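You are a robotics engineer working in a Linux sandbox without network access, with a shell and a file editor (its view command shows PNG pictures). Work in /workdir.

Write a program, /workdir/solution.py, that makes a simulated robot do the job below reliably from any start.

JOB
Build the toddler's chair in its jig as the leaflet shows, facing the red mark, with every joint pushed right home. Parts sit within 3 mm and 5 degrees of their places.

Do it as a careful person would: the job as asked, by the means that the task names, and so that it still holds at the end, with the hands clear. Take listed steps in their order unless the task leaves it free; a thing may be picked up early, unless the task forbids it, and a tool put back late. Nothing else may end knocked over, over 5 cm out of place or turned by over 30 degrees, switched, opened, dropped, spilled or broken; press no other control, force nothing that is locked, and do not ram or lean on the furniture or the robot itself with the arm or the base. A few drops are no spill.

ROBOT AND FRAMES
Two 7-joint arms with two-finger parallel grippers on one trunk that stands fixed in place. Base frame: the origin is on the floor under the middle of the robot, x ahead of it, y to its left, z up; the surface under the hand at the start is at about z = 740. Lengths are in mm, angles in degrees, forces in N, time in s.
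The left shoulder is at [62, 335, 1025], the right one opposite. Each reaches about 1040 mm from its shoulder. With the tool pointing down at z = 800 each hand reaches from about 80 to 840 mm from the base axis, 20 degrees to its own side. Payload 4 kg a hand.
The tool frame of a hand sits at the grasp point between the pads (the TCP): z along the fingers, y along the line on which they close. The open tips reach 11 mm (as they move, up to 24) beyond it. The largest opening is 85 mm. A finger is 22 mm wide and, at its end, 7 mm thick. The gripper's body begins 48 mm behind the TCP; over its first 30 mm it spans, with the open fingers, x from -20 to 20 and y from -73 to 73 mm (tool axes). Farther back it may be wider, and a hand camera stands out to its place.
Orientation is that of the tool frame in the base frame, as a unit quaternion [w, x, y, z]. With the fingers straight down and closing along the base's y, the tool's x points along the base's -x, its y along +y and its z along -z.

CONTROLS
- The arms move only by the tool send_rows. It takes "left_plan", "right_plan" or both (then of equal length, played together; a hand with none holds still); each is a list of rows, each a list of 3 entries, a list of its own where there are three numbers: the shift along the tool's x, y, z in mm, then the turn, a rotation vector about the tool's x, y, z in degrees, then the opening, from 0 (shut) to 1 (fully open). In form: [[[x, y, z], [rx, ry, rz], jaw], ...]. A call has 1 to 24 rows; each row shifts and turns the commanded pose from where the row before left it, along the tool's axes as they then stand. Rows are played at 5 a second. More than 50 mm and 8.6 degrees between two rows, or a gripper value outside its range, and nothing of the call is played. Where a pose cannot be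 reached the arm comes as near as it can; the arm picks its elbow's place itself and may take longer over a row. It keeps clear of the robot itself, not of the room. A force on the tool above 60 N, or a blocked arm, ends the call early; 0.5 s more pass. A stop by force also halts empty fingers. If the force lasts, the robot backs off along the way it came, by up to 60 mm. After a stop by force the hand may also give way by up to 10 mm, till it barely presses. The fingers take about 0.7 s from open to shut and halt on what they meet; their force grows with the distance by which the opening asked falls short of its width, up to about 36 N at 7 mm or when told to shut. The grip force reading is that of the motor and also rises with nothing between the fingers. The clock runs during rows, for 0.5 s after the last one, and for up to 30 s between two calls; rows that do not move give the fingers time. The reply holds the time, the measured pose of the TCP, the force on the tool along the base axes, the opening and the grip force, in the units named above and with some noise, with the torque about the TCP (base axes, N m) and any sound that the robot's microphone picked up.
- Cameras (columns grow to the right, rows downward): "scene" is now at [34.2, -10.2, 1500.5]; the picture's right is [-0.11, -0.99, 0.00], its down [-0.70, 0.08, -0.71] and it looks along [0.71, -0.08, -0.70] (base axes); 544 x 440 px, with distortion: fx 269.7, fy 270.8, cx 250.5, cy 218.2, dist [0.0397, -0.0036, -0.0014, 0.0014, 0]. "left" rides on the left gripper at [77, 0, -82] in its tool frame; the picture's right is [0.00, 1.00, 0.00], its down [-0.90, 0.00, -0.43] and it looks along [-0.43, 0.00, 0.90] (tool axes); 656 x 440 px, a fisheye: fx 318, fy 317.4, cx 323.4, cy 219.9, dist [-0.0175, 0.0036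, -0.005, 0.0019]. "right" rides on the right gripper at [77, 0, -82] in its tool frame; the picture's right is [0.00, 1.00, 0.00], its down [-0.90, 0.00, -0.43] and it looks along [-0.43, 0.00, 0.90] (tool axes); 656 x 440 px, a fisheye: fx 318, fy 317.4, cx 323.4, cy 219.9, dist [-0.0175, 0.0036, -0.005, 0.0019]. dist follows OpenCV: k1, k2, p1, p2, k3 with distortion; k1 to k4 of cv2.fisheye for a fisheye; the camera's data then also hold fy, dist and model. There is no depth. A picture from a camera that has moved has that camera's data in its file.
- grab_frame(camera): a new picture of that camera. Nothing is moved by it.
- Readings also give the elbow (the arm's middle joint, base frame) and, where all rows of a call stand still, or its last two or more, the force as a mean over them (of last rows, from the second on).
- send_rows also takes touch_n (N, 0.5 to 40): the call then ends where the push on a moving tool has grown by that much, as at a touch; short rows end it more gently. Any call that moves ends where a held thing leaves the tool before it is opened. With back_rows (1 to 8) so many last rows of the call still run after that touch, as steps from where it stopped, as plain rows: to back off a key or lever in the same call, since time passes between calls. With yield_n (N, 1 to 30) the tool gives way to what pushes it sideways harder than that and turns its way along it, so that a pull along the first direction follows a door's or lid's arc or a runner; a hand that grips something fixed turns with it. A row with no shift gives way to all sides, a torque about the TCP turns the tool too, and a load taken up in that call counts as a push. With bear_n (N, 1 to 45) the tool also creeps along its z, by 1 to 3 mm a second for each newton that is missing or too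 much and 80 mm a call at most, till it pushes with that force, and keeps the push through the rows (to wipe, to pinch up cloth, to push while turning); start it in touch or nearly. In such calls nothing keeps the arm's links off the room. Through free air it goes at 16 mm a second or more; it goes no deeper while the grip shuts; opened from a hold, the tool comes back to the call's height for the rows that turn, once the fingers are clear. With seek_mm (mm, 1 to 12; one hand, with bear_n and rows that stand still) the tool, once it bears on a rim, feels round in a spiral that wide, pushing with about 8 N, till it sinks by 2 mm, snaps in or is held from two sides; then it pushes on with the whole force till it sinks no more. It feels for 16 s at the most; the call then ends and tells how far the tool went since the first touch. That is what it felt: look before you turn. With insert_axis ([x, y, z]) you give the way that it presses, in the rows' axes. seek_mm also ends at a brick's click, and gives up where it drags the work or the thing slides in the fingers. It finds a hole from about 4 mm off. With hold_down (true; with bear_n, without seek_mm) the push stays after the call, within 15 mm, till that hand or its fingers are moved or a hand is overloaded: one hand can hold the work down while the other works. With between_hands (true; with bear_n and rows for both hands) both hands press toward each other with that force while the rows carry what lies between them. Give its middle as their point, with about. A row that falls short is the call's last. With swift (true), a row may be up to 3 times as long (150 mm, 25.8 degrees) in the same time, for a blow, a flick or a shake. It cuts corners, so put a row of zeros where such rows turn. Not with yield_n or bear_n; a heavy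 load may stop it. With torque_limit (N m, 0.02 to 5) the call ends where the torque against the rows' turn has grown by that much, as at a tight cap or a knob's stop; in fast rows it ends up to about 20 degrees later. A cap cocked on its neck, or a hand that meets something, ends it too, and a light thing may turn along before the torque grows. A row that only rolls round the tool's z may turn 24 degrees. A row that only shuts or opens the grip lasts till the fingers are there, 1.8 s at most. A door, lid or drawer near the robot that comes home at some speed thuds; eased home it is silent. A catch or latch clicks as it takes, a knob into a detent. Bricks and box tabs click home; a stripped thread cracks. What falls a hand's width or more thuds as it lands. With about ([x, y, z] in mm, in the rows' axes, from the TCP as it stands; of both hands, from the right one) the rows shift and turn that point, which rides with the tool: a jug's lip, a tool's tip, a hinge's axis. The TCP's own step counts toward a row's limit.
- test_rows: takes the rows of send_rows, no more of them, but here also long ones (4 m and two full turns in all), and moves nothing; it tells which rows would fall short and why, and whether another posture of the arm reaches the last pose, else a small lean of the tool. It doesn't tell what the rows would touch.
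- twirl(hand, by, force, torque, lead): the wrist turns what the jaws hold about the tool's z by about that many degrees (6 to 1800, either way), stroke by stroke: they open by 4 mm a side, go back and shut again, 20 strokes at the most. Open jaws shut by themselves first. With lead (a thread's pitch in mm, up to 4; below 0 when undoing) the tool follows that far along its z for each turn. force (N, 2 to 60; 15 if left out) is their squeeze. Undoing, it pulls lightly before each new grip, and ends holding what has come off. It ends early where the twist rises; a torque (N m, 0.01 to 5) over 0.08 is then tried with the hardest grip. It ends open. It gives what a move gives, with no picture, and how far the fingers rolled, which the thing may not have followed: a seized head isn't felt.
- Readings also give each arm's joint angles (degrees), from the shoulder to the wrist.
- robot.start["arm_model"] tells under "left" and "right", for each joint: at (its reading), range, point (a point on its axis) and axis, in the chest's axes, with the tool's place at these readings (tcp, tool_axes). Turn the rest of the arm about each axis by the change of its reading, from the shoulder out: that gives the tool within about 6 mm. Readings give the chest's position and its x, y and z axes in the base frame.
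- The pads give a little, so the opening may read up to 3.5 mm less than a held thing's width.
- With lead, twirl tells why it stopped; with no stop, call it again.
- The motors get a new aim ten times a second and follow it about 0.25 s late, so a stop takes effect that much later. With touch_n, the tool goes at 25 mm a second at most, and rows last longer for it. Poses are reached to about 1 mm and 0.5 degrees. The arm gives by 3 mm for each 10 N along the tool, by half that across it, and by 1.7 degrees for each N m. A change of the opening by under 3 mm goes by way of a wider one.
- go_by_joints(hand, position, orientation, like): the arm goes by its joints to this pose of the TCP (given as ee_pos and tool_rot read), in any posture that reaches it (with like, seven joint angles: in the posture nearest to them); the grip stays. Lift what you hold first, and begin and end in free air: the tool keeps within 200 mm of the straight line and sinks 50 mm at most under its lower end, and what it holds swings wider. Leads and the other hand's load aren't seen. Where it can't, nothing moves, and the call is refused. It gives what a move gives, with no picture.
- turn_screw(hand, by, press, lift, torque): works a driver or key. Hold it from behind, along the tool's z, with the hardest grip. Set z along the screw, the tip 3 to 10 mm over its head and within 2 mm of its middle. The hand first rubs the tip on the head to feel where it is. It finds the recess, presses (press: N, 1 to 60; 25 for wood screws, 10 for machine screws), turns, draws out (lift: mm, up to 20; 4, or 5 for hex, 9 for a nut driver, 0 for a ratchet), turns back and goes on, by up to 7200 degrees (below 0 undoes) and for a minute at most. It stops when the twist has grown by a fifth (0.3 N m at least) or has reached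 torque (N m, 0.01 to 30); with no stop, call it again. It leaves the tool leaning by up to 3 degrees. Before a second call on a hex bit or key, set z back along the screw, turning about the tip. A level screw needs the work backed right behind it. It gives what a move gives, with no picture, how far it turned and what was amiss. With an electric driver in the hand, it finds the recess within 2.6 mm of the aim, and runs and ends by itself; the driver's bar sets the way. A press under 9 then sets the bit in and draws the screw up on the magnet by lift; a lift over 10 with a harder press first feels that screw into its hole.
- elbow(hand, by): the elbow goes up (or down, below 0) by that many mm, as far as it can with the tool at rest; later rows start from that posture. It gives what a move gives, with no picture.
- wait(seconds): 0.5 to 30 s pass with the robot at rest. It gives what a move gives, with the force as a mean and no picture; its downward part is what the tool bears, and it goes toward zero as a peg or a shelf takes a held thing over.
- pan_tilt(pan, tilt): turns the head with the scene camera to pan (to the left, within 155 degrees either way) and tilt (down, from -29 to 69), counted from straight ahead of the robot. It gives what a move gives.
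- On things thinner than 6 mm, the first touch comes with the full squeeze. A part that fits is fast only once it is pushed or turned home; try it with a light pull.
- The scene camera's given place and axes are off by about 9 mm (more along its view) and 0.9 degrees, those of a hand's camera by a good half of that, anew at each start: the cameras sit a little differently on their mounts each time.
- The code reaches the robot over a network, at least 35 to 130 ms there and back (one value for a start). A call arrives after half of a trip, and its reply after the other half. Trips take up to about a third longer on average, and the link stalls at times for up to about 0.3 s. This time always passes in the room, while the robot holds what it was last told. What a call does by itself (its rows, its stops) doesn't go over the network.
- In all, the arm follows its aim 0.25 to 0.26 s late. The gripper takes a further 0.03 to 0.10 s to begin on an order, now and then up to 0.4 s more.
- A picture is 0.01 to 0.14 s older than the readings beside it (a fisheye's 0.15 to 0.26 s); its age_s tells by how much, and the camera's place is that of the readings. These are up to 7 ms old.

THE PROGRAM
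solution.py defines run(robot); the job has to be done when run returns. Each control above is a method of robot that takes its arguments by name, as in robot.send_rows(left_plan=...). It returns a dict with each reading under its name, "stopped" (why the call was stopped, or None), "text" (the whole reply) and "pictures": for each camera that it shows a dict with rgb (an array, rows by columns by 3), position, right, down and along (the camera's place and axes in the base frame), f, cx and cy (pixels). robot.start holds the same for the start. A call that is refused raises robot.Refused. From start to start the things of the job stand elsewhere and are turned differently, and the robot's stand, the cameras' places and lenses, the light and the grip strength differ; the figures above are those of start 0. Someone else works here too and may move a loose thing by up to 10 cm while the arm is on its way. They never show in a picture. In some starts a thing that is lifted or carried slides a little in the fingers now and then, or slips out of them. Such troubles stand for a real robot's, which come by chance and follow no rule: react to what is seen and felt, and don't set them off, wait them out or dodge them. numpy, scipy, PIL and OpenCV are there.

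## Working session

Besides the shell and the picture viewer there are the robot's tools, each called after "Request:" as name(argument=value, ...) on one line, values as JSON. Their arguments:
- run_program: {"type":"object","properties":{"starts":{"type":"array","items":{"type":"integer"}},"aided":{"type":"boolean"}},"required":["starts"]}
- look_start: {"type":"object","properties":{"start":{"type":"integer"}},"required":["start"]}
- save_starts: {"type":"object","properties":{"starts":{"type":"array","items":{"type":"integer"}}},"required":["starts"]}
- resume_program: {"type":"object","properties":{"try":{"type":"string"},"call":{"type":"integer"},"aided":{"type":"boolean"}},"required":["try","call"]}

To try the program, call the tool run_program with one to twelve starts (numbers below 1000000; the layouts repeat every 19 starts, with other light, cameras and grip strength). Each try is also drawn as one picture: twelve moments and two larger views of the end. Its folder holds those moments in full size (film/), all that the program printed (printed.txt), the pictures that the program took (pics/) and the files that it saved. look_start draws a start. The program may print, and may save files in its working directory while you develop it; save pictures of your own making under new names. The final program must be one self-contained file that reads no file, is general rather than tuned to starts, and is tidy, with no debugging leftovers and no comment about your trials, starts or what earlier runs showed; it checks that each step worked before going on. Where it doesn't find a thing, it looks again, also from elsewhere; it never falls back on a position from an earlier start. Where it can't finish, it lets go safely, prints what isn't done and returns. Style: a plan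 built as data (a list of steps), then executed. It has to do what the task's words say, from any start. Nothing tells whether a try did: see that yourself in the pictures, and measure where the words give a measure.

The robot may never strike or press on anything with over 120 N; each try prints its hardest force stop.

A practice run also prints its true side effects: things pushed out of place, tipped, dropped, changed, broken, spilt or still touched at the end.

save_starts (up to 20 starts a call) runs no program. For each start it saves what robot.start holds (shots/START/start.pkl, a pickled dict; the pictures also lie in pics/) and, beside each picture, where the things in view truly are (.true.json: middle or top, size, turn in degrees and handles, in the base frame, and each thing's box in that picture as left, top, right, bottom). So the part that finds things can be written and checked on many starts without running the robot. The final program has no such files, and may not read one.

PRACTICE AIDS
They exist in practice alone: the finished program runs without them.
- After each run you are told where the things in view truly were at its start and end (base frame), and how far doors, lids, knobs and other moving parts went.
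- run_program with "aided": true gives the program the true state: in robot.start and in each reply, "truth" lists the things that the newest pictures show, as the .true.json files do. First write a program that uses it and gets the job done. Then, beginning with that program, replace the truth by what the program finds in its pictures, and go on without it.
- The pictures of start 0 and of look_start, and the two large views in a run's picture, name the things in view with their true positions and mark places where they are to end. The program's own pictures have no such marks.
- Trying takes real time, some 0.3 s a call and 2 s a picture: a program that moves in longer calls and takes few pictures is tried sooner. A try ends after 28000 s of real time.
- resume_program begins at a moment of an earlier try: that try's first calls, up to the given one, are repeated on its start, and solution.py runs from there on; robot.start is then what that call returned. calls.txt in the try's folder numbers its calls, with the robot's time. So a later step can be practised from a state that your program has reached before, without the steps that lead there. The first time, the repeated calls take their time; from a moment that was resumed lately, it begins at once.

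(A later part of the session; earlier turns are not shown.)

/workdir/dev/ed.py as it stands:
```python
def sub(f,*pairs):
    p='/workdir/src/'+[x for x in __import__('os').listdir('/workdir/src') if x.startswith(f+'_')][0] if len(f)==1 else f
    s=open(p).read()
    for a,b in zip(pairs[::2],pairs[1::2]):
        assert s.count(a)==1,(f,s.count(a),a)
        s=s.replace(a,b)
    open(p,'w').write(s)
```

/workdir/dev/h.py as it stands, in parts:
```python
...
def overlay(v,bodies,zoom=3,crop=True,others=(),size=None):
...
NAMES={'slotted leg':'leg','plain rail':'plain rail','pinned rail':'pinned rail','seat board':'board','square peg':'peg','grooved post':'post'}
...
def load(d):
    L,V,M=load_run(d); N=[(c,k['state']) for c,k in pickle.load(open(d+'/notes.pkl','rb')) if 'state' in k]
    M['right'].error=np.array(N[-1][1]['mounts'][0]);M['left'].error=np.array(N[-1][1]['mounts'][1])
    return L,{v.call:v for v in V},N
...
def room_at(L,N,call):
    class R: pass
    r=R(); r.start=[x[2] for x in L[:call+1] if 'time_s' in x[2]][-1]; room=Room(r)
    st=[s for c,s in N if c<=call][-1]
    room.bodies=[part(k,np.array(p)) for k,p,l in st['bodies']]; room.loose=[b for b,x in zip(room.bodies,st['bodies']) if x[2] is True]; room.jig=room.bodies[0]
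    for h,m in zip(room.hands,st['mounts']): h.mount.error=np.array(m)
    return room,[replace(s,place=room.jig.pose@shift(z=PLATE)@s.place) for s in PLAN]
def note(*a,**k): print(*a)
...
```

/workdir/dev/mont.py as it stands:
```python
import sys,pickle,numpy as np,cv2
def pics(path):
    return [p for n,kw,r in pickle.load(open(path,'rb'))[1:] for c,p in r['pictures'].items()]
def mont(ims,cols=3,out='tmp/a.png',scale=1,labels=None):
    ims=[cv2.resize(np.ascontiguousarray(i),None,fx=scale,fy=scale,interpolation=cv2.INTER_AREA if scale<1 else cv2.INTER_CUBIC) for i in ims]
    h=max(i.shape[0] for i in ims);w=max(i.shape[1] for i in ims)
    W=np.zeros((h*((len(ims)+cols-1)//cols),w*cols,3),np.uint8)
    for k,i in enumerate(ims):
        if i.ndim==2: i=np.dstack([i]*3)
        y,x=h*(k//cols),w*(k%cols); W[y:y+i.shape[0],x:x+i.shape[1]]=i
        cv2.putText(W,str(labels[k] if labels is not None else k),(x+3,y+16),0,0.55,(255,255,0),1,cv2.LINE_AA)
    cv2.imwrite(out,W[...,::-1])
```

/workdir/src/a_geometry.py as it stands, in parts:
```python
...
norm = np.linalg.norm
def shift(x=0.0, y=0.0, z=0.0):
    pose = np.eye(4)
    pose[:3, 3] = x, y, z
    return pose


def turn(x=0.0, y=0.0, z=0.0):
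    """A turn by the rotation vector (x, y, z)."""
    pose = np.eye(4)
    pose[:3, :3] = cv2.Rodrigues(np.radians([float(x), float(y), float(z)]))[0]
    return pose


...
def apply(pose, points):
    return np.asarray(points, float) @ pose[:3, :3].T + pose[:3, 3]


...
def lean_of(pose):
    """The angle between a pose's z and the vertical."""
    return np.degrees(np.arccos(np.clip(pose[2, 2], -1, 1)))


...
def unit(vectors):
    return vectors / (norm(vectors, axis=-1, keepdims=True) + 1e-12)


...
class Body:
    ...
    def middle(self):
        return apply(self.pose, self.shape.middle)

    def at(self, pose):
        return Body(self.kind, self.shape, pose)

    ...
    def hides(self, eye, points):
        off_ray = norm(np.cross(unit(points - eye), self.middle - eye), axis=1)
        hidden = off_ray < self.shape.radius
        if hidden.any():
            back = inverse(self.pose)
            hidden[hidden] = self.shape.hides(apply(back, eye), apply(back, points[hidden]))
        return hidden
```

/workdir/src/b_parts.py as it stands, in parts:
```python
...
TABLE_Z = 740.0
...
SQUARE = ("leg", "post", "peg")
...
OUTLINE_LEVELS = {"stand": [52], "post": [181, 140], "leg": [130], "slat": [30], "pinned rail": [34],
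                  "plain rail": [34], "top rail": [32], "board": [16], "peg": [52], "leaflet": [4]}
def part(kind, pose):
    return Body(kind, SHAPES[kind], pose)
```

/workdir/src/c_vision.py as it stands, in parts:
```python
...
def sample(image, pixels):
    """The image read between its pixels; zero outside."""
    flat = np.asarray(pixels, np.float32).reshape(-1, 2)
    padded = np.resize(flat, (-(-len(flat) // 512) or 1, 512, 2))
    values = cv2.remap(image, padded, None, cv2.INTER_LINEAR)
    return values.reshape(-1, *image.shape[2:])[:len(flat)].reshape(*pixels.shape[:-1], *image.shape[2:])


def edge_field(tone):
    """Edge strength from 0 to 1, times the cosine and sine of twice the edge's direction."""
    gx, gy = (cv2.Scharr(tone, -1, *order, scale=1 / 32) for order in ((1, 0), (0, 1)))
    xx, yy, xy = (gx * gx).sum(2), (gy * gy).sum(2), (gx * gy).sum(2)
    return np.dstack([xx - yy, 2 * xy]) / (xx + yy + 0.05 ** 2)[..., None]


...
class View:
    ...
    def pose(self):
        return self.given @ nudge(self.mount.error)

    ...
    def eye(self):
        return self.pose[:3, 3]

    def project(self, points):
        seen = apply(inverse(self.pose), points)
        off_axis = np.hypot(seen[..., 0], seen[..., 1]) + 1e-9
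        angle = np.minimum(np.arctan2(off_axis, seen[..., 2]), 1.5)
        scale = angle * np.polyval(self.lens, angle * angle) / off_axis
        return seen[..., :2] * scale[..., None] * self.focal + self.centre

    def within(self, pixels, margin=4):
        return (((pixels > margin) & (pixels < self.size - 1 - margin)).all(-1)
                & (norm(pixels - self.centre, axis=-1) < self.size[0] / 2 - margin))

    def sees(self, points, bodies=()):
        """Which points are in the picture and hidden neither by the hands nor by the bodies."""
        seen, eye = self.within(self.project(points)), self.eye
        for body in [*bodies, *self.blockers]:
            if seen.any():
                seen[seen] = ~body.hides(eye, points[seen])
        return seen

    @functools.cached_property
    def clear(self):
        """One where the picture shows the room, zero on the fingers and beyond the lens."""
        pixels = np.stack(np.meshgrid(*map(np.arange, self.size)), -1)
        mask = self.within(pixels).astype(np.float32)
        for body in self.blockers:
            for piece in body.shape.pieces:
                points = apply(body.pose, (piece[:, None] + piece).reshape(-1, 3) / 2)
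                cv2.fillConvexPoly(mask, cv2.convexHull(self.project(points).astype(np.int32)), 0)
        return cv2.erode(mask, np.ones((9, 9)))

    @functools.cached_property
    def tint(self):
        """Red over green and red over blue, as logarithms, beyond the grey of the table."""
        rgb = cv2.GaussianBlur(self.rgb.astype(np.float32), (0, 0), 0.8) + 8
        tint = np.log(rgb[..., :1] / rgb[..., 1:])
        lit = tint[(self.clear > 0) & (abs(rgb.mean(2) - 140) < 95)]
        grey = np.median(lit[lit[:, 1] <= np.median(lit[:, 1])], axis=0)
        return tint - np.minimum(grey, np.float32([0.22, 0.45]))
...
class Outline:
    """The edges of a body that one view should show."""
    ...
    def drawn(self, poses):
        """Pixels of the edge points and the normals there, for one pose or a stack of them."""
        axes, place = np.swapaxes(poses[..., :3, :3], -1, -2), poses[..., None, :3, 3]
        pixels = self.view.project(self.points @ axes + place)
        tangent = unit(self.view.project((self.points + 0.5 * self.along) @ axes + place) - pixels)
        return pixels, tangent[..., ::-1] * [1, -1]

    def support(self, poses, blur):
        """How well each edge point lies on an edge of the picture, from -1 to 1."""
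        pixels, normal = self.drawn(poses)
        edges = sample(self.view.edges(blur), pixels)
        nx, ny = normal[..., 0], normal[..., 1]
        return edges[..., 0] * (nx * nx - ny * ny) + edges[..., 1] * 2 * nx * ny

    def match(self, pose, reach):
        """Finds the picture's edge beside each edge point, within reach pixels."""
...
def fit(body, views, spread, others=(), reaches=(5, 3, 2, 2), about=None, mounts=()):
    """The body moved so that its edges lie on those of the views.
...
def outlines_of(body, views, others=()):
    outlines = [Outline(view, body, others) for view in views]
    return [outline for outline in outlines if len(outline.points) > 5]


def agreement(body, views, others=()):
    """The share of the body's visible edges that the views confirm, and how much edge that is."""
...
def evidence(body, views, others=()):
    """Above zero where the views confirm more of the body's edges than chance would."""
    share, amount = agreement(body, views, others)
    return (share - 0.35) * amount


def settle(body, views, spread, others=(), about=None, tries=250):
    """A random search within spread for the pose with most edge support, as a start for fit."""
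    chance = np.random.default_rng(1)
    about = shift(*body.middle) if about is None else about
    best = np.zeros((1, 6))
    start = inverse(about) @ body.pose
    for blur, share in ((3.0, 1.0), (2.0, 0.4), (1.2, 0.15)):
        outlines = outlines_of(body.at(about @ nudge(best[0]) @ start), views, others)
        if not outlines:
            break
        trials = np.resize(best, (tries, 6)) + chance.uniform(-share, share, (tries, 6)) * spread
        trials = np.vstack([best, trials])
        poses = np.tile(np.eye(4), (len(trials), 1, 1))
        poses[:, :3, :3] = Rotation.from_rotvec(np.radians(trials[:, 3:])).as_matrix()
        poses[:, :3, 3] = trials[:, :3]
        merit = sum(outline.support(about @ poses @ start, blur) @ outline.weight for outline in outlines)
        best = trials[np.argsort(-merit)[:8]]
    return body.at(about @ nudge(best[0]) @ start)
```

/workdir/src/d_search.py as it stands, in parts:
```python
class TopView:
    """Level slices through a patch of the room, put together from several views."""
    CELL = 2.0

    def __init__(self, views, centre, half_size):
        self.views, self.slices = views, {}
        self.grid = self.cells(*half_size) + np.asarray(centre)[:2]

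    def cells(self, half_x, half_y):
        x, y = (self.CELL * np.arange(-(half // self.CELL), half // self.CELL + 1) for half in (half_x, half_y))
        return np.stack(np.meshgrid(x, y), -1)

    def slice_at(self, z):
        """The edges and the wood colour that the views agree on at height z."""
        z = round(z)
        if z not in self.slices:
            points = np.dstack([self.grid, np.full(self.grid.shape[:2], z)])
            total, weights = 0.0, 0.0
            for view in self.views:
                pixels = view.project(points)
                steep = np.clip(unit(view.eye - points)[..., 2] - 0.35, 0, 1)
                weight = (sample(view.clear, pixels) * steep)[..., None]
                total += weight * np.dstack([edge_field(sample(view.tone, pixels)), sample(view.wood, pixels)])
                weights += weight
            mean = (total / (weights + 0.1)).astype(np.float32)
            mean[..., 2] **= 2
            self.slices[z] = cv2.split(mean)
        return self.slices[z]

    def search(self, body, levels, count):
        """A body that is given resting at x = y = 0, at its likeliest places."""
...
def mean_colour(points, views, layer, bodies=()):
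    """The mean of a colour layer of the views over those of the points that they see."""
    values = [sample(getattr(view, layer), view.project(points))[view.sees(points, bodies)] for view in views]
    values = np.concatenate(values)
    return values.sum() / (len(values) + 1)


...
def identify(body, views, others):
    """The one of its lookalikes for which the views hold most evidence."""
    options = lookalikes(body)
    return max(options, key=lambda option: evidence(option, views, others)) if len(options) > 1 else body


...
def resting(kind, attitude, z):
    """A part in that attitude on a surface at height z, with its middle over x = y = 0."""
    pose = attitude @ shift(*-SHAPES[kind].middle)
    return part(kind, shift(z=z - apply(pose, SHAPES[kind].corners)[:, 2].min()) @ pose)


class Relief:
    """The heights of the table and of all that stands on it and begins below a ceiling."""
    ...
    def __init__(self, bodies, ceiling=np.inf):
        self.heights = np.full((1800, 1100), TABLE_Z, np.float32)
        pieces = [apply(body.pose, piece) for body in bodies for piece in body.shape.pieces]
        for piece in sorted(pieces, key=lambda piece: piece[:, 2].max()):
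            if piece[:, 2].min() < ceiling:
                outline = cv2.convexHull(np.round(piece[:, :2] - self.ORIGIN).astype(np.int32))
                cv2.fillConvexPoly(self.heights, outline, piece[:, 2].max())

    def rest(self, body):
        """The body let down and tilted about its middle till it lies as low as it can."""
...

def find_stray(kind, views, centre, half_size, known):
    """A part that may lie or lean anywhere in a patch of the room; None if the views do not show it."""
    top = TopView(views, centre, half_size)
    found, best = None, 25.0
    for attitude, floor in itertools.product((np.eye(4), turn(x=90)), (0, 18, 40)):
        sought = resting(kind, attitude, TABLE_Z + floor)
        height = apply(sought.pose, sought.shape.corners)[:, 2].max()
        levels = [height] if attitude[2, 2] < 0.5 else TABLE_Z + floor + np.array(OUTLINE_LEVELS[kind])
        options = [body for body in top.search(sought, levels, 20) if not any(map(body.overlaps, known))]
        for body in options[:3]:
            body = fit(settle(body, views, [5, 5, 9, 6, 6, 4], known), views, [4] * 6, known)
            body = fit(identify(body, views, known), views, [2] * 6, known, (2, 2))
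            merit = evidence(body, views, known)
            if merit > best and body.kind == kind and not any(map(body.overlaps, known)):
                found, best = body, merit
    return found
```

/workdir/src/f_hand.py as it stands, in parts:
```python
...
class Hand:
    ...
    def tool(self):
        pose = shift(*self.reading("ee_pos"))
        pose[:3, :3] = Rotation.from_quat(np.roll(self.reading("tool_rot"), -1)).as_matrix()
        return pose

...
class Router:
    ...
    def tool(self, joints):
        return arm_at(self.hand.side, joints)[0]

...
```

```bash
cd /workdir; cat runs/017_start3/notes.txt | cut -c1-190 | head -120; ls runs/017_start3 | head -20
```

```text
[48] survey 17 23 [629.8   5.2 739.4] [array([-0.6, -4. , -2.1, -0.1, -0.1, -0.2]), array([ 2.9,  1.6,  8.5,  0. ,  0.2, -0.3])] 0.66
[48] == back left leg [453.8 -16.2 805. ] l s8/7 r0 g0 e0
[51] seen [ 0.2 -0.2 -0.   0.   0.   0.7] [0.72, 224.04]
[60] held 38.0 [ 0.6 -0.5 -0.7 -0.2 -0.2  0. ] [0.61, 0.62, 0.64, 0.64] true [-0.3 -0.1  0.5] tilt 0
[62] in True [-0.3 -0.   0.   0.  -0.1  0. ] 0.0 [-0.7 -0.1  0.9]
[68] placed [-0.5  0.1  0.1  0.  -0.   0.1] [0.61, 0.64] true [ 0.2 -0.2  0.6] tilt 0
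[68] == back right leg [ 739.  -331.6  805. ] r s8/7 r0 g0 e0
[72] seen [-0.4 -0.1  0.  -0.  -0.  -0.6] [0.72, 216.22]
[80] held 38.1 [-0.3 -0.2 -0.1 -0.1  0.2  0. ] [0.64, 0.64, 0.64, 0.64] true [ 0.1 -0.2 -0.4] tilt 0
[82] in True [-0.  -0.3  0.7 -0.2 -0.  -0.1] 0.0 [0.1 0.3 0. ]
[88] placed [ 0.  -0.6  0.   0.  -0.   0.1] [0.63, 0.63] true [ 0.1 -0.2  0.6] tilt 0
[88] == front left leg [ 493.1 -186.3  805. ] r s0/0 r0 g0 e0
[91] seen [-0.  -0.2  0.   0.  -0.  -0.2] [0.68, 256.15]
[98] TROUBLE front left leg: the leg slipped out of the fingers 
[98] == search leg [543.3  58.7 878. ]
[108] FOUND leg [657.4  14.3 777.3] [ 114.1  -44.4 -100.7] lean 90 [0.79, 526.99]
[108] == front left leg [ 473.7 -285.9  805. ] r s0/0 r0 g0 e0
[113] seen [-0.3 -0.3  0.   0.  -0.  -0.2] [0.7, 233.99]
[122] held 37.9 [-0.4  0.2 -0.1 -0.   0.2 -0.1] [0.66, 0.66, 0.66, 0.66] true [ 0.6 -0.2  0.2] tilt 0
[124] in True [-0.  -0.   0.2 -0.1  0.2  0.1] 0.0 [-0.4 -0.5  1.5]
[130] placed [ 0.1  0.4  0.1 -0.   0.  -0.1] [0.63, 0.73] true [ 0.2 -0.1  0.6] tilt 0
[130] == aside [657.4  14.3 777.3] r s1/90 r0 g0 e0
[134] seen [-0.5  0.1  0.1  0.   0.   0. ] [0.81, 234.21]
[145] held 38.0 [ 1.  -0.3 -0.  -0.5 -0.2 -0.1] [0.76, 0.74, 0.74, 0.74] true [-0.7 -1.1  0.2] tilt 0
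[147] in True [ 0.  -0.4 -0.3 -0.1 -0.2 -0.1] 0.0 [ 0.1 -0.3 -0.5]
[153] placed [-0.6  0.1  0.   0.   0.  -0.2] [0.76, 0.78] true [-0.8 -0.2  0. ] tilt 0
[153] == front right leg [ 519.8 -234.8  805. ] r s0/0 r0 g0 e0
[157] seen [-1.2 -0.4  0.   0.  -0.  -0.6] [0.69, 234.65]
[166] held 38.2 [ 0.5  0.   0.2 -0.  -0.3  0.1] [0.67, 0.67, 0.68, 0.68] true [-0.4 -0.3 -0.3] tilt 0
[170] in True [-0.2  0.1  0.6  0.1 -0.1  0.1] 0.0 [0.  0.5 0.2]
[176] placed [-0.4  0.6  0.1 -0.  -0.1  0.3] [0.66, 0.69] true [ 0.1 -0.1  0.6] tilt 0
[176] == back rail [ 585.1 -266.7  757. ] r s23/23 r0 g0 e0
[180] seen [-0.6  0.3  0.  -0.   0.   0.1] [0.8, 193.42]
[189] held 18.1 [-0.1  0.2 -0.1  0.1 -0.   0.1] [0.55, 0.56, 0.57, 0.57] true [-0.1 -0.3 -0.1] tilt 0
[191] in True [ 0.1 -0.   0.5  0.1 -0.1 -0. ] 0.0 [ 0.  -0.4  0.3]
[197] placed [-0.3 -0.1 -0.  -0.  -0.   0.1] [0.75, 0.76] true [ 0.2 -0.2  0.6] tilt 0
[197] == front rail [ 486.4 -413.6  757. ] r s0/0 r0 g0 e0
[200] seen [ 0.5  0.1  0.   0.   0.  -0. ] [0.84, 189.88]
[209] held 18.1 [ 0.   0.  -1.7  0.1 -0.  -0.1] [0.61, 0.64, 0.57, 0.55] true [-0.2 -0.4  1.3] tilt 0
[211] in True [-0.   0.1 -0.9 -0.  -0.  -0.1] 0.0 [-0.3 -0.3  0. ]
[217] placed [-0.1  0.6  0.  -0.  -0.   0.2] [0.59, 0.62] true [ 0.2 -0.1  0.6] tilt 0
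[217] == left rail [ 669.3 -268.7  765. ] r s8/7 r0 g0 e0
[220] seen [-0.  -0.   0.   0.   0.  -0.1] [0.74, 264.71]
[229] held 18.2 [-0.1  0.6 -0.3 -0.   0.2  0.1] [0.63, 0.63, 0.63, 0.63] true [-0.   0.   0.6] tilt 0
[231] in True [ 0.3  0.7  0.3  0.1  0.2 -0.1] 0.0 [-0.4 -0.9  0.7]
[237] placed [ 0.2  0.4  0.1  0.   0.  -0.2] [0.68, 0.67] true [ 0.2 -0.2  0.6] tilt 0
[237] == right rail [ 692.  -530.8  765. ] r s12/7 r10 g2 e0
[241] seen [-0.1  0.2 -0.   0.  -0.   0. ] [0.71, 297.0]
[246] rolled 18.0 18.0
[250] held 18.0 [-0.  -0.2  1.1  0.1 -0.1  0.1] [0.69, 0.69, 0.71, 0.71] true [0.1 0.3 0.5] tilt 0
[252] in True [ 1.3 -0.1  0.5  0.1 -0.   0.1] 0.0 [-1.  -0.1  0.4]
[258] placed [ 0.1  0.1 -0.   0.   0.  -0.1] [0.73, 0.74] true [ 0.1 -0.2  0.6] tilt 0
[258] == rear middle board [678.6 364.9 748. ] l s0/0 r0 g0 e0
[262] seen [-0.3  0.  -0.  -0.   0.   0.1] [0.82, 340.87]
[271] held 56.0 [-0.1 -0.1 -0.7 -0.2 -0.   0. ] [0.61, 0.63, 0.64, 0.65] true [0.6 0.1 0.9] tilt 0
[273] in True [ 0.1 -0.3 -0.2 -0.2 -0.2  0.2] 0.0 [ 0.5  0.8 -1.1]
[279] placed [ 0.2  0.5  0.  -0.1 -0.   0.2] [0.77, 0.78] true [ 0.5 -0.2  0.6] tilt 0
[279] == front middle board [574.5 315.7 748. ] l s0/0 r0 g1.5 e9
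[282] seen [-0.2 -0.2 -0.  -0.   0.  -0. ] [0.8, 341.44]
[291] held 56.1 [-0.  -0.  -0.8  0.   0.  -0.2] [0.62, 0.62, 0.63, 0.63] true [-0.2  0.   0.9] tilt 0
[293] in False [ 0.1  0.5  9.3 -0.2 -0.1 -0.1] 9.0 [ 0.1 -1.5 -1.8]
[299] placed [ 0.5  0.6  0.1 -0.  -0.   0.1] [0.75, 0.76] true [ 0.8 -0.2  0.6] tilt 0
[302] pushed True 0 [0.1 0.  0.2]
[303] == back board [478.8 311.6 748. ] l s22/22 r0 g0 e13
[308] seen [-0.1  0.  -0.  -0.  -0.  -0.1] [0.86, 212.22]
[317] held 56.5 [ 0.2  0.1 -1.1  0.2 -0.  -0.6] [0.44, 0.35, 0.34, 0.31] true [ 0.7 69.8  1.6] tilt 0
[319] in False [ 0.1  0.1 12.8  0.1 -0.1 -0. ] 13.0 [-1.   0.2 -1.2]
[325] placed [-0.2  0.9 -0.1 -0.   0.  -0. ] [0.64, 0.6] true [-62.8  -0.2   0.6] tilt 0
[328] pushed True 10 [-0.  -0.3 -0.3]
[329] == front board [785.3 374.  748. ] l s5/0 r5 g1.5 e9
[334] seen [-0.3  0.2 -0.   0.   0.  -0. ] [0.8, 344.22]
[339] rolled 56.7 56.7
[343] held 56.7 [-0.6  0.2 -1.   0.4  0.  -0.2] [0.58, 0.61, 0.63, 0.63] true [ 0.4 -0.5  0.9] tilt 5
[345] in False [-0.1 -1.   8.6  0.2  0.   0.1] 9.0 [ 0.6  0.2 -1.6]
[351] placed [ 0.2 -0.4 -0.1 -0.1 -0.   0.1] [0.62, 0.72] true [ 1.2 -1.1  0.6] tilt 0
[354] pushed True 0 [-0.3  0.4  0.3]
[355] == left peg [ 595.1 -430.3  793. ] r s0/0 r0 g2 e13
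[359] seen [-0.6 -0.2  0.  -0.  -0.   0.8] [0.68, 53.34]
[368] held 12.2 [ 0.   0.3 -0.6  0.3  0.  -0. ] [0.71, 0.71, 0.71, 0.61] true [0.4 0.3 0.6] tilt 0
[370] in False [ 0.  -0.4 11.8  0.2 -0.1 -0. ] 12.7 [ 0.4  0.2 -0.4]
[375] pushed True 0 [0.3 0.4 0.4]
[376] == right peg [ 650.2 -430.3  793. ] r s0/0 r0 g0 e20
[381] seen [-0.1  0.4  0.  -0.  -0.  -1. ] [0.59, 65.79]
[390] held 11.9 [ 0.  -0.5  0.3 -0.7  0.1 -0. ] [0.73, 0.73, 0.6, 0.62] true [0.4 0.7 0.1] tilt 1
[392] in False [ 0.5  0.  20.8 -0.1  0.2  0.1] 20.4 [0.9 0.1 0. ]
[397] pushed True 0 [1.  0.5 0.3]
[398] == left post [ 725.2 -430.2  844.5] r s37/37 r0 g0 e0
[402] seen [ 0.2  0.7  0.  -0.  -0.   0.3] [0.62, 134.34]
[412] held 28.0 [-0.1 -0.  -0.8 -0.  -0.  -0.1] [0.64, 0.64, 0.65, 0.65] true [-0.3  0.   1.1] tilt 0
[414] in True [-0.8  0.5 45.6  0.  -0.2  0.2] 0.0 [-1.4 -0.5  0.4]
[426] held 28.0 [-0.5 -0.3  0.3 -0.1  0.2  0. ] [0.71, 0.71, 0.72, 0.72] true [-0.5 -0.3  0.8] tilt 0
[429] aside [ 0.1 -3.9  0. ]
[430] in True [-1.  -4.1 45.8  0.1 -0.3  0.3] 0.0 [ 0.2 -0.1  0.3]
[442] held 28.0 [ 0.2 -0.4  0.2 -0.1 -0.1  0. ] [0.7, 0.7, 0.71, 0.71] true [-0.3 -0.3  0.8] tilt 1
[443] aside [ 0.2 -9.5  0. ]
[444] in True [-0.1 -9.8 46.1  0.2 -0.2 -0.4] 0.0 [1.4 0.3 0.4]
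[456] held 28.0 [ 0.4 -0.4 -0.3 -0.2 -0.1  0. ] [0.69, 0.69, 0.69, 0.69] true [-1.  -0.1  0.2] tilt 1
[457] aside [  1.1 -11.7   0. ]
[458] in True [  0.5 -11.9  45.8   0.    0.   -0.2] 0.0 [ 0.4 -0.4  0.5]
[470] held 28.0 [ 0.  -0.1 -0.3 -0.1 -0.1  0. ] [0.7, 0.7, 0.7, 0.7] true [-0.6  0.5  0.4] tilt 1
[473] aside [  0.4 -12.7   0. ]
[474] in True [  0.9 -12.8  45.5   0.   -0.4   0.4] 0.0 [ 0.7  0.4 -0.5]
[486] held 28.0 [ 0.6 -0.  -0.2 -0.  -0.2  0. ] [0.69, 0.69, 0.69, 0.69] true [-1.2  0.   1.6] tilt 0
[487] aside [  0.6 -12.4   0. ]
[488] in True [  0.2 -12.5  45.3   0.2  -0.2  -0.1] 0.0 [-1.1 -0.1  0.1]
[489] TROUBLE left post: the post does not go into its place 
[494] held 28.0 [ 0.1 -0.  -0.4  0.   0.  -0. ] [0.63, 0.64, 0.64, 0.64] true [-1.4  0.3  2. ] tilt 1
[496] in True [ 0.5 -0.2 -1.4  0.1 -0.2 -0.2] 0.0 [0.8 0.7 0.5]
[498] == left post [ 725.2 -430.2  844.5] r s37/37 r0 g0 e0
[502] seen [-0.3  0.3  0.   0.  -0.  -2.5] [0.49, 134.34]
[511] held 28.1 [ 0.2  0.1 -1.4 -0.1  0.  -0. ] [0.66, 0.66, 0.67, 0.67] true [-0.6 -0.3  1.8] tilt 0
[513] aside [  0.6 -12.4   0. ]
[514] in True [  0.1 -12.6  44.9   0.   -0.3   0. ] 0.0 [0.3 0.4 0.5]
[526] held 28.1 [ 0.1 -0.7  0.5 -0.1 -0.   0. ] [0.69, 0.69, 0.69, 0.69] true [-1.  -0.2  0.8] tilt 0
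[527] aside [  0.4 -12.7   0. ]
[528] in True [ -0.1 -13.3  45.4   0.    0.    0.1] 0.0 [-0.5  0.   0.9]
[540] held 28.1 [ 0.7 -0.2 -0.  -0.1 -0.3  0.1] [0.7, 0.7, 0.7, 0.7] true [-1.1  0.1  1.2] tilt 0
[541] aside [  0.3 -12.3   0. ]
[542] in True [  0.4 -12.   45.4  -0.    0.    0.2] 0.0 [ 0.5 -0.5  0.4]
[554] held 28.1 [ 0.1 -0.1 -0.   0.   0.   0. ] [0.69, 0.69, 0.7, 0.7] true [-1.   0.2  1.5] tilt 0
calls.txt
film
film.png
log.pkl
notes.pkl
notes.txt
pics
printed.txt
solution.py
```

```bash
cd /workdir; export OMP_NUM_THREADS=1; cat > dev/t12.py <<'EOF'
exec(open('dev/h.py').read())
import re
def ends_evidence(body, views, others):
    """profile along x"""
    offs=[];mer=[]
    for coarse in range(-105,106,15):
        b=body.at(body.pose@shift(coarse)); fine=np.arange(-7.5,7.5,0.75)
        poses=np.array([b.pose@shift(f) for f in fine]); m=np.zeros(len(fine))
        for o in outlines_of(b,views,others):
            w=o.weight*(1-o.along[:,0]**2)
            m+=(o.support(poses,1.0)-0.2)@w
        offs+=list(coarse+fine); mer+=list(m)
    return np.array(offs),np.array(mer)
for d in sys.argv[1:]:
    L,V,N=load(d); cur=None
    for line in open(d+'/notes.txt'):
        m=re.match(r'\[(\d+)\] (\S+) (.*)',line)
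        if not m: continue
        c=int(m[1])
        if m[2]=='==': cur=m[3].split(' [')[0]; c0=c
        if m[2] in('held','placed'):
            room,steps=room_at(L,N,c0); st=[s for s in steps if s.name==cur]
            if not st or st[0].kind in SQUARE: continue
            st=st[0]; v=V[max(k for k in V if k<=c)]
            T=[t for t in v.truth or [] if NAMES.get(t['name'])==st.kind]
            b=part(st.kind,st.place)
            ref=v.tool[:3,3] if m[2]=='held' else b.middle
            if not T: continue
            t=min(T,key=lambda t:norm(t['centre']-ref)); b.pose=shift(*t['centre']-b.middle)@b.pose
            others=[x for x in room.bodies if x not in room.loose]
            b=fit(b,[v],[1,1,1,2,2,2],others); t0=time.time()
            o,mm=ends_evidence(b,[v],others); near=abs(o)<4
            print(d[-10:],c,m[2],cur,'true',mm[near].max().round(1),'false',mm[~near].max().round(1),'at',o[~near][mm[~near].argmax()],'median',np.median(mm).round(1),round(time.time()-t0,2))
EOF
python dev/t12.py runs/017_start3 runs/017_start0 runs/017_start18 runs/016_start16 runs/014_start16 2>&1 | tail -70
```

```text
017_start3 189 held back rail true 46.6 false -4.1 at -71.25 median -12.6 0.04
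017_start3 197 placed back rail true 5.2 false 7.6 at 20.25 median -5.9 0.04
017_start3 209 held front rail true 12.3 false 2.0 at -12.0 median -7.1 0.04
017_start3 217 placed front rail true 9.0 false 1.3 at -12.0 median -6.5 0.04
017_start3 229 held left rail true 45.1 false 18.3 at 66.75 median -12.7 0.04
017_start3 237 placed left rail true 16.4 false 8.6 at 63.0 median -10.4 0.05
017_start3 250 held right rail true 24.2 false 8.4 at -69.75 median -14.0 0.04
017_start3 258 placed right rail true 22.0 false 8.2 at -63.75 median -13.3 0.05
017_start3 271 held rear middle board true 9.9 false 2.3 at -11.25 median -16.6 0.05
017_start3 279 placed rear middle board true 25.8 false 0.5 at -22.5 median -17.9 0.05
017_start3 291 held front middle board true 9.9 false 1.9 at 12.0 median -15.9 0.05
017_start3 299 placed front middle board true 27.5 false -1.2 at -15.0 median -18.5 0.05
017_start3 317 held back board true 22.1 false -3.9 at 4.5 median -16.2 0.05
017_start3 325 placed back board true 14.3 false 4.7 at -22.5 median -1.7 0.06
017_start3 343 held front board true 8.4 false 1.4 at -12.0 median -17.5 0.05
017_start3 351 placed front board true 26.0 false -2.0 at 14.25 median -17.0 0.05
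017_start0 176 held back rail true 8.1 false 3.6 at -15.75 median -7.4 0.03
017_start0 184 placed back rail true 7.0 false 5.5 at 103.5 median -7.0 0.04
017_start0 197 held front rail true 10.6 false 1.7 at 12.0 median -7.4 0.04
017_start0 205 placed front rail true 7.1 false 4.6 at 110.25 median -7.2 0.04
017_start0 218 held left rail true 34.4 false 21.2 at -63.75 median -10.9 0.04
017_start0 226 placed left rail true 20.9 false 7.4 at -60.0 median -10.3 0.04
17_start18 180 held back rail true 6.3 false 2.4 at 8.25 median -7.4 0.03
17_start18 188 placed back rail true 13.4 false -0.2 at -12.0 median -7.2 0.04
17_start18 201 held front rail true 12.6 false -1.2 at -9.75 median -7.1 0.03
17_start18 209 placed front rail true 9.0 false -1.7 at -9.75 median -7.0 0.04
17_start18 221 held left rail true 2.5 false -1.6 at 8.25 median -13.7 0.04
17_start18 229 placed left rail true 19.7 false 8.1 at 63.0 median -12.9 0.04
17_start18 242 held right rail true 24.6 false -0.6 at -63.75 median -12.6 0.04
17_start18 250 placed right rail true 22.8 false 7.7 at -63.75 median -14.1 0.04
17_start18 263 held rear middle board true 7.2 false 1.9 at -14.25 median -14.9 0.05
17_start18 271 placed rear middle board true 43.8 false 0.2 at -31.5 median -16.3 0.05
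17_start18 284 held front middle board true 10.9 false 4.1 at 15.0 median -16.3 0.05
17_start18 292 placed front middle board true 45.5 false -3.6 at 32.25 median -17.2 0.05
17_start18 340 held back board true 5.9 false 1.8 at -14.25 median -16.1 0.05
17_start18 348 placed back board true 19.2 false 0.9 at -31.5 median -16.0 0.05
17_start18 367 held front board true 11.1 false 5.3 at 15.0 median -17.0 0.05
17_start18 377 placed front board true 48.1 false -2.5 at 32.25 median -14.5 0.05
16_start16 61 held lowest slat true 4.3 false 10.5 at -112.5 median 0.5 0.04
16_start16 69 placed lowest slat true 1.6 false 2.0 at 13.5 median -0.5 0.05
16_start16 82 held middle slat true 4.4 false 7.4 at -93.0 median -0.4 0.04
16_start16 92 placed middle slat true 2.2 false 2.6 at 14.25 median -1.4 0.05
16_start16 96 placed middle slat true 2.7 false 3.2 at -10.5 median -11.5 0.05
16_start16 113 held highest slat true 4.7 false 8.5 at -75.0 median -0.3 0.04
16_start16 123 placed highest slat true 4.7 false 2.9 at 12.75 median -1.8 0.05
```

```bash
cd /workdir; export OMP_NUM_THREADS=1; grep -n -E "search|FOUND|TROUBLE" runs/017_start18/notes.txt | cut -c1-170 | head -20; cat dev/mont.py; python - <<'EOF'
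exec(open('dev/h.py').read())
L,V,N=load('runs/017_start18')
print([k for k in V if k>380][:30])
ks=[k for k in V if k>392][:6]
mont([V[k].rgb for k in ks],3)
EOF
```

```text
4:[58] TROUBLE back left leg: the leg slipped out of the fingers 
5:[58] == search leg [621.8  70.8 910.7]
6:[71] FOUND leg [717.5 -96.1 759.6] [  95.7 -166.8 -151.1] lean 90 [0.7, 583.77]
63:[307] TROUBLE back board: the board slipped out of the fingers thud
64:[307] == search board [389.7 336.3 949.6]
65:[328] FOUND board [450.  333.5 747.7] [  60.3   -2.8 -201.9] lean 0 [0.7, 927.58]
80:[392] TROUBLE left peg: the peg slipped out of the fingers thud, thud
81:[392] == search peg [456.2  74.5 967.3]
82:[431] FOUND peg [832.5 -11.5 749.9] [ 376.3  -86.  -217.4] lean 88 [0.85, 69.17]
88:[452] TROUBLE right peg: no hand can bring a peg to its place 
89:[452] TROUBLE right peg: no hand can bring a peg to its place 
90:[452] TROUBLE right peg: no hand can bring a peg to its place 
91:[452] TROUBLE right peg: no hand can bring a peg to its place 
92:[452] TROUBLE right peg: no hand can bring a peg to its place 
93:[452] TROUBLE right peg: no hand can bring a peg to its place 
94:[452] TROUBLE right peg: no hand can bring a peg to its place 
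95:[452] TROUBLE right peg: no hand can bring a peg to its place 
96:[452] TROUBLE right peg: no hand can bring a peg to its place 
97:[452] TROUBLE right peg: no hand can bring a peg to its place 
98:[452] TROUBLE right peg: no hand can bring a peg to its place 
import sys,pickle,numpy as np,cv2
def pics(path):
    return [p for n,kw,r in pickle.load(open(path,'rb'))[1:] for c,p in r['pictures'].items()]
def mont(ims,cols=3,out='tmp/a.png',scale=1,labels=None):
    ims=[cv2.resize(np.ascontiguousarray(i),None,fx=scale,fy=scale,interpolation=cv2.INTER_AREA if scale<1 else cv2.INTER_CUBIC) for i in ims]
    h=max(i.shape[0] for i in ims);w=max(i.shape[1] for i in ims)
    W=np.zeros((h*((len(ims)+cols-1)//cols),w*cols,3),np.uint8)
    for k,i in enumerate(ims):
        if i.ndim==2: i=np.dstack([i]*3)
        y,x=h*(k//cols),w*(k%cols); W[y:y+i.shape[0],x:x+i.shape[1]]=i
        cv2.putText(W,str(labels[k] if labels is not None else k),(x+3,y+16),0,0.55,(255,255,0),1,cv2.LINE_AA)
    cv2.imwrite(out,W[...,::-1])
[385, 397, 400, 403, 406, 409, 412, 416, 419, 422, 425, 428, 431, 435, 444]
```

View /workdir/tmp/a.png

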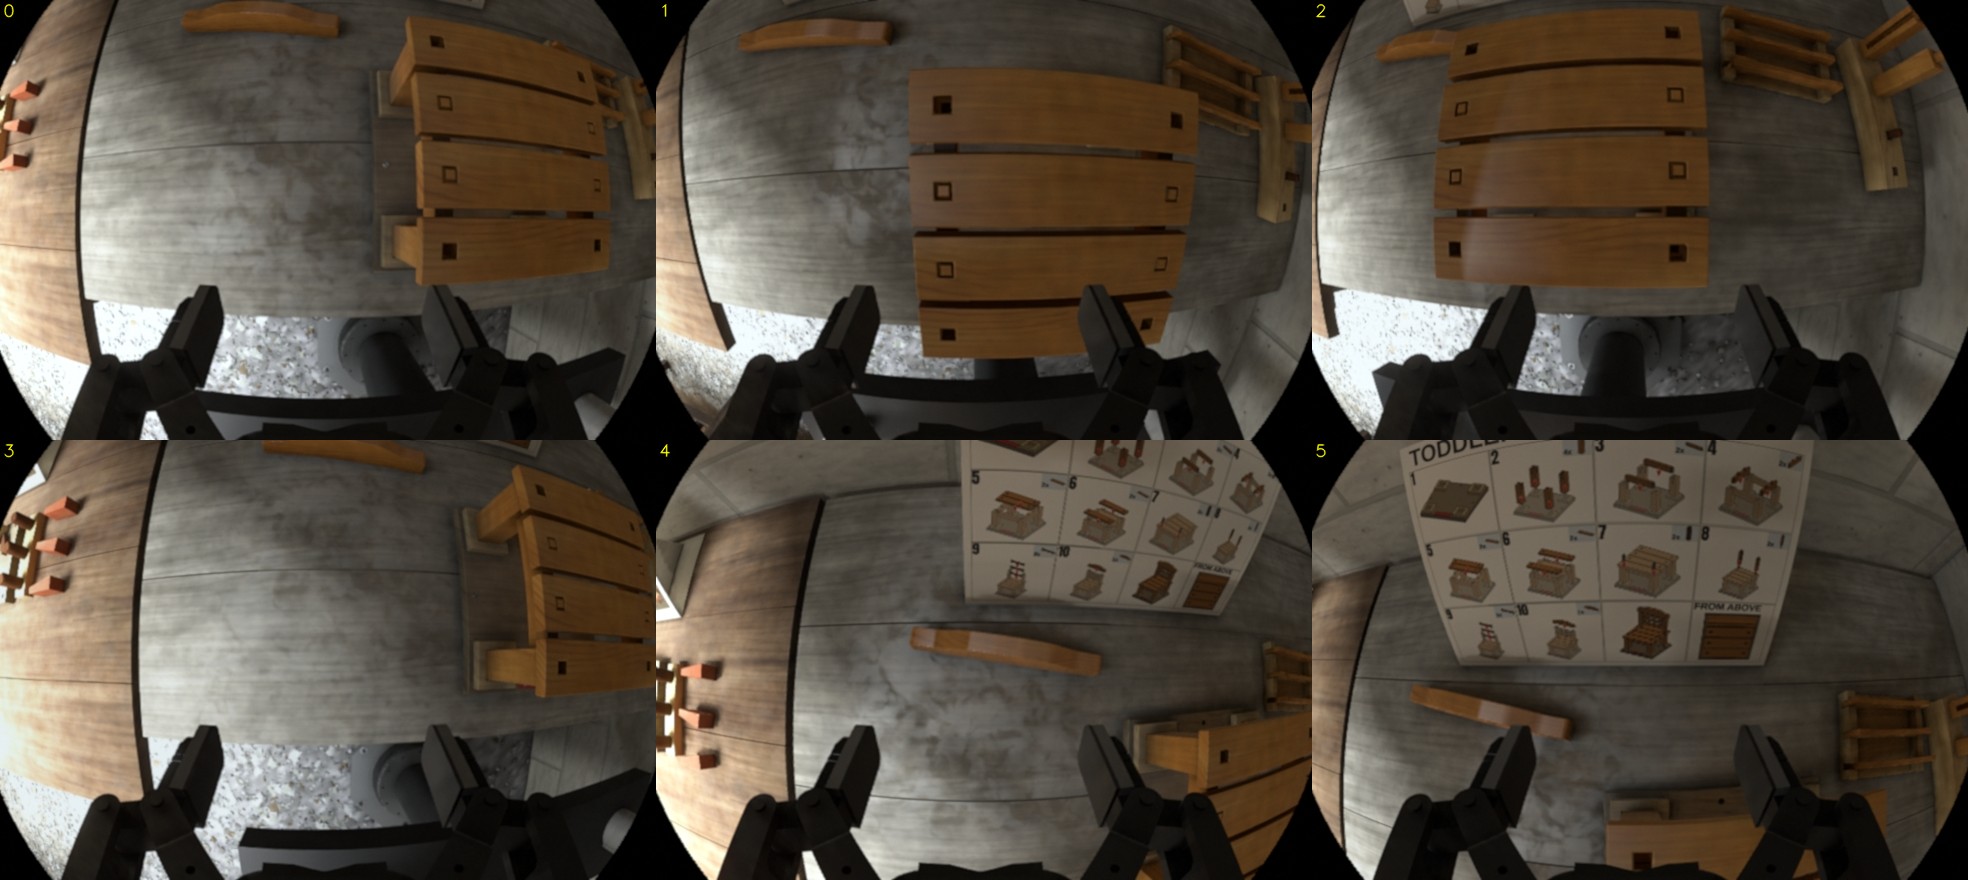

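```bash
cd /workdir; export OMP_NUM_THREADS=1; cp -r src tmp/src_bak1; python - <<'EOF'
exec(open('dev/ed.py').read())
sub('c','''    @functools.cached_property
    def clear(self):
        """One where the picture shows the room, zero on the fingers and beyond the lens."""
        pixels = np.stack(np.meshgrid(*map(np.arange, self.size)), -1)
        mask = self.within(pixels).astype(np.float32)
        for body in self.blockers:
            for piece in body.shape.pieces:
                points = apply(body.pose, (piece[:, None] + piece).reshape(-1, 3) / 2)
                cv2.fillConvexPoly(mask, cv2.convexHull(self.project(points).astype(np.int32)), 0)
        return cv2.erode(mask, np.ones((9, 9)))
''','''    def cover(self, bodies):
        """For each pixel, the top of the highest piece of the bodies that it shows; zero if none."""
        tops = np.zeros(self.size[::-1], np.float32)
        for piece in pieces_of(bodies):
            pixels = self.project((piece[:, None] + piece).reshape(-1, 3) / 2)
            if self.within(pixels, -40).any():
                cv2.fillConvexPoly(tops, cv2.convexHull(pixels.astype(np.int32)), piece[:, 2].max())
        return tops

    @functools.cached_property
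    def clear(self):
        """One where the picture shows the room, zero on the fingers and beyond the lens."""
        pixels = np.stack(np.meshgrid(*map(np.arange, self.size)), -1)
        return cv2.erode(np.float32(self.within(pixels) & (self.cover(self.blockers) == 0)), np.ones((9, 9)))
''','''def settle(body''','''def lengthwise(body, views, others, reach):
    """The body, or the body moved along its length if the views show its ends clearly better there."""
    merits = {}
    for coarse in 15 * np.arange(-(reach // 15), reach // 15 + 1):
        offsets = coarse + np.arange(-7.5, 7.5, 0.75)
        poses = np.array([body.pose @ shift(offset) for offset in offsets])
        outlines = outlines_of(body.at(body.pose @ shift(coarse)), views, others)
        ends = [(outline.support(poses, 1.0) - 0.2) @ (outline.weight * (1 - outline.along[:, 0] ** 2))
                for outline in outlines]
        merits.update(zip(offsets, sum(ends) + 9 * (abs(offsets) < 4)))
    best = max(merits, key=merits.get)
    if abs(best) < 4 or body.kind in SQUARE:
        return body
    note('LENGTHWISE', body.kind, best, merits[best], merits[0.0])
    return fit(body.at(body.pose @ shift(best)), views, [1] * 6, others)


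def settle(body''')
sub('a','''        return hidden

''','''        return hidden


def pieces_of(bodies):
    """The corners of all the bodies' convex pieces, the lowest piece first."""
    pieces = [apply(body.pose, piece) for body in bodies for piece in body.shape.pieces]
    return sorted(pieces, key=lambda piece: piece[:, 2].max())

''')
sub('d','''    def __init__(self, views, centre, half_size):
        self.views, self.slices = views, {}
        self.grid = self.cells(*half_size) + np.asarray(centre)[:2]
''','''    def __init__(self, views, centre, half_size, known=()):
        self.views, self.slices = views, {}
        self.grid = self.cells(*half_size) + np.asarray(centre)[:2]
        known = [body for body in known if body.kind != "wall"]
        self.covers = [view.cover(known) for view in views]
        self.fresh = [np.ones(view.size[::-1], np.float32) for view in views]
        for (view, fresh), body in itertools.product(zip(views, self.fresh), known):
            for pixel in Outline(view, body, known).drawn(body.pose)[0]:
                cv2.circle(fresh, np.round(pixel).astype(int), 2, 0.2, -1)
''','''    """Level slices through a patch of the room, put together from several views."""''',
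'''    """Level slices through a patch of the room, from several views, with the known bodies toned down."""''',
'''            for view in self.views:
                pixels = view.project(points)
                steep = np.clip(unit(view.eye - points)[..., 2] - 0.35, 0, 1)
                weight = (sample(view.clear, pixels) * steep)[..., None]
                total += weight * np.dstack([edge_field(sample(view.tone, pixels)), sample(view.wood, pixels)])
                weights += weight
''','''            for view, cover, fresh in zip(self.views, self.covers, self.fresh):
                pixels = view.project(points)
                steep = np.clip(unit(view.eye - points)[..., 2] - 0.35, 0, 1)
                weight = (sample(view.clear * (cover < z + 12), pixels) * steep)[..., None]
                edges = edge_field(sample(view.tone, pixels)) * sample(fresh, pixels)[..., None]
                total += weight * np.dstack([edges, sample(np.where(cover > 0, 0.8 * view.wood, view.wood), pixels)])
                weights += weight
''','''        pieces = [apply(body.pose, piece) for body in bodies for piece in body.shape.pieces]
        for piece in sorted(pieces, key=lambda piece: piece[:, 2].max()):
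''','''        for piece in pieces_of(bodies):
''')
s=open('src/d_search.py').read()
i=s.index('def find_stray')
s=s[:i]+'''def find_stray(kind, views, centre, half_size, known):
    """A part that may lie or lean anywhere in a patch of the room; None if the views do not show it."""
    top = TopView(views, centre, half_size, known)
    floors = [0, 18, 42] + [SEAT + 10] * any(body.kind.endswith("rail") and body.pose[2, 3] > TABLE_Z + RAIL_FOOT
                                             for body in known)
    found, best = None, 25.0
    for floor, attitude in itertools.product(TABLE_Z + np.array(floors), (np.eye(4), turn(x=90))):
        sought, relief = resting(kind, attitude, floor), Relief(known, floor + 30)
        height = apply(sought.pose, sought.shape.corners)[:, 2].max()
        levels = [height] if attitude[2, 2] < 0.5 else floor + np.array(OUTLINE_LEVELS[kind])
        for guess in top.search(sought, levels, 3):
            body = relief.rest(guess)
            if abs(body.middle[2] - guess.middle[2]) > 25:
                body = guess
            if not any(map(body.overlaps, known)):
                body = fit(settle(body, views, [5, 5, 7, 6, 6, 4], known), views, [4] * 6, known)
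                body = fit(identify(body, views, known), views, [2] * 6, known, (2, 2))
                merit = evidence(body, views, known)
                wooden = mean_colour(apply(body.pose, body.shape.skin), views, "wood", known) > 0.5
                if merit > best and wooden and body.kind == kind and not any(map(body.overlaps, known)):
                    found, best = body, merit
    return found


'''
open('src/d_search.py','w').write(s)
EOF
cat > dev/t13.py <<'EOF'
"""re-runs the searches of recorded tries"""
exec(open('dev/h.py').read())
import re
def cases(d):
    L,V,N=load(d); lines=[re.match(r'\[(\d+)\] (.*)',l) for l in open(d+'/notes.txt')]; lines=[(int(m[1]),m[2]) for m in lines if m]
    for i,(c,t) in enumerate(lines):
        if t.startswith('== search'):
            c1=next((c2 for c2,t2 in lines[i+1:] if t2.startswith(('==','TROUBLE'))),len(L))
            room,steps=room_at(L,N,c); st=[s for cc,s in N if cc<=c][-1]
            views=[V[k] for k in V if c<k<=c1]
            if st['lost'] and views: yield c,room,part(st['lost'][0][0],np.array(st['lost'][0][1])),views
def true_of(kind,views,room):
    T={tuple(np.round(t['centre'])):t for v in views for t in v.truth or [] if NAMES.get(t['name'])==kind}
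    return [t for t in T.values() if all(norm(t['centre']-b.middle)>6 for b in room.bodies if b.kind==kind)]
if __name__=='__main__':
  for d in sys.argv[1:]:
    d,_,only=d.partition(':')
    for c,room,lost,views in cases(d):
        if only and int(only)!=c: continue
        t=time.time(); b=find_stray(lost.kind,views[:4],lost.middle,(300,300),room.bodies); w=''
        if b is None and len(views)>4: b=find_stray(lost.kind,views,room.jig.middle+[130,0,0],(370,620),room.bodies); w='wide'
        T=true_of(lost.kind,views,room)
        print(d[5:],c,lost.kind,len(views),w,'true',[(np.round(t['centre']).tolist(),t['tilt']) for t in T[:1]],'err',b and T and (b.middle-T[0]['centre']).round(1),b and (round(lean_of(b.pose)),np.round(agreement(b,views,room.bodies),2).tolist()),f'{time.time()-t:.0f}s',flush=True)
        if only: mont([overlay(v,[b] if b else [],1,False,room.bodies) for v in views[:6]],3)
EOF
python dev/t13.py runs/017_start{0,3,18}
```

```text
017_start0 149 plain rail 4  true [([623.0, -215.0, 770.0], 9)] err [ 0.1  0.4 -0.1] (9, [0.77, 511.07]) 9s
017_start0 235 pinned rail 4  true [([810.0, -76.0, 749.0], 90)] err [-0.1  0.5  0.8] (90, [0.81, 776.14]) 14s
017_start3 98 leg 3  true [([657.0, 14.0, 777.0], 90)] err [0.4 0.3 0.3] (90, [0.79, 526.99]) 7s
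017_start18 58 leg 4  true [([718.0, -97.0, 759.0], 90)] err [-0.5  0.9  0.6] (90, [0.69, 583.95]) 8s
017_start18 307 board 4  true [([450.0, 333.0, 748.0], 0)] err [ 0.1  0.5 -0.3] (0, [0.7, 927.57]) 16s
017_start18 392 peg 12 wide true [([91.0, -229.0, 6.0], 90)] err None None 15s
```

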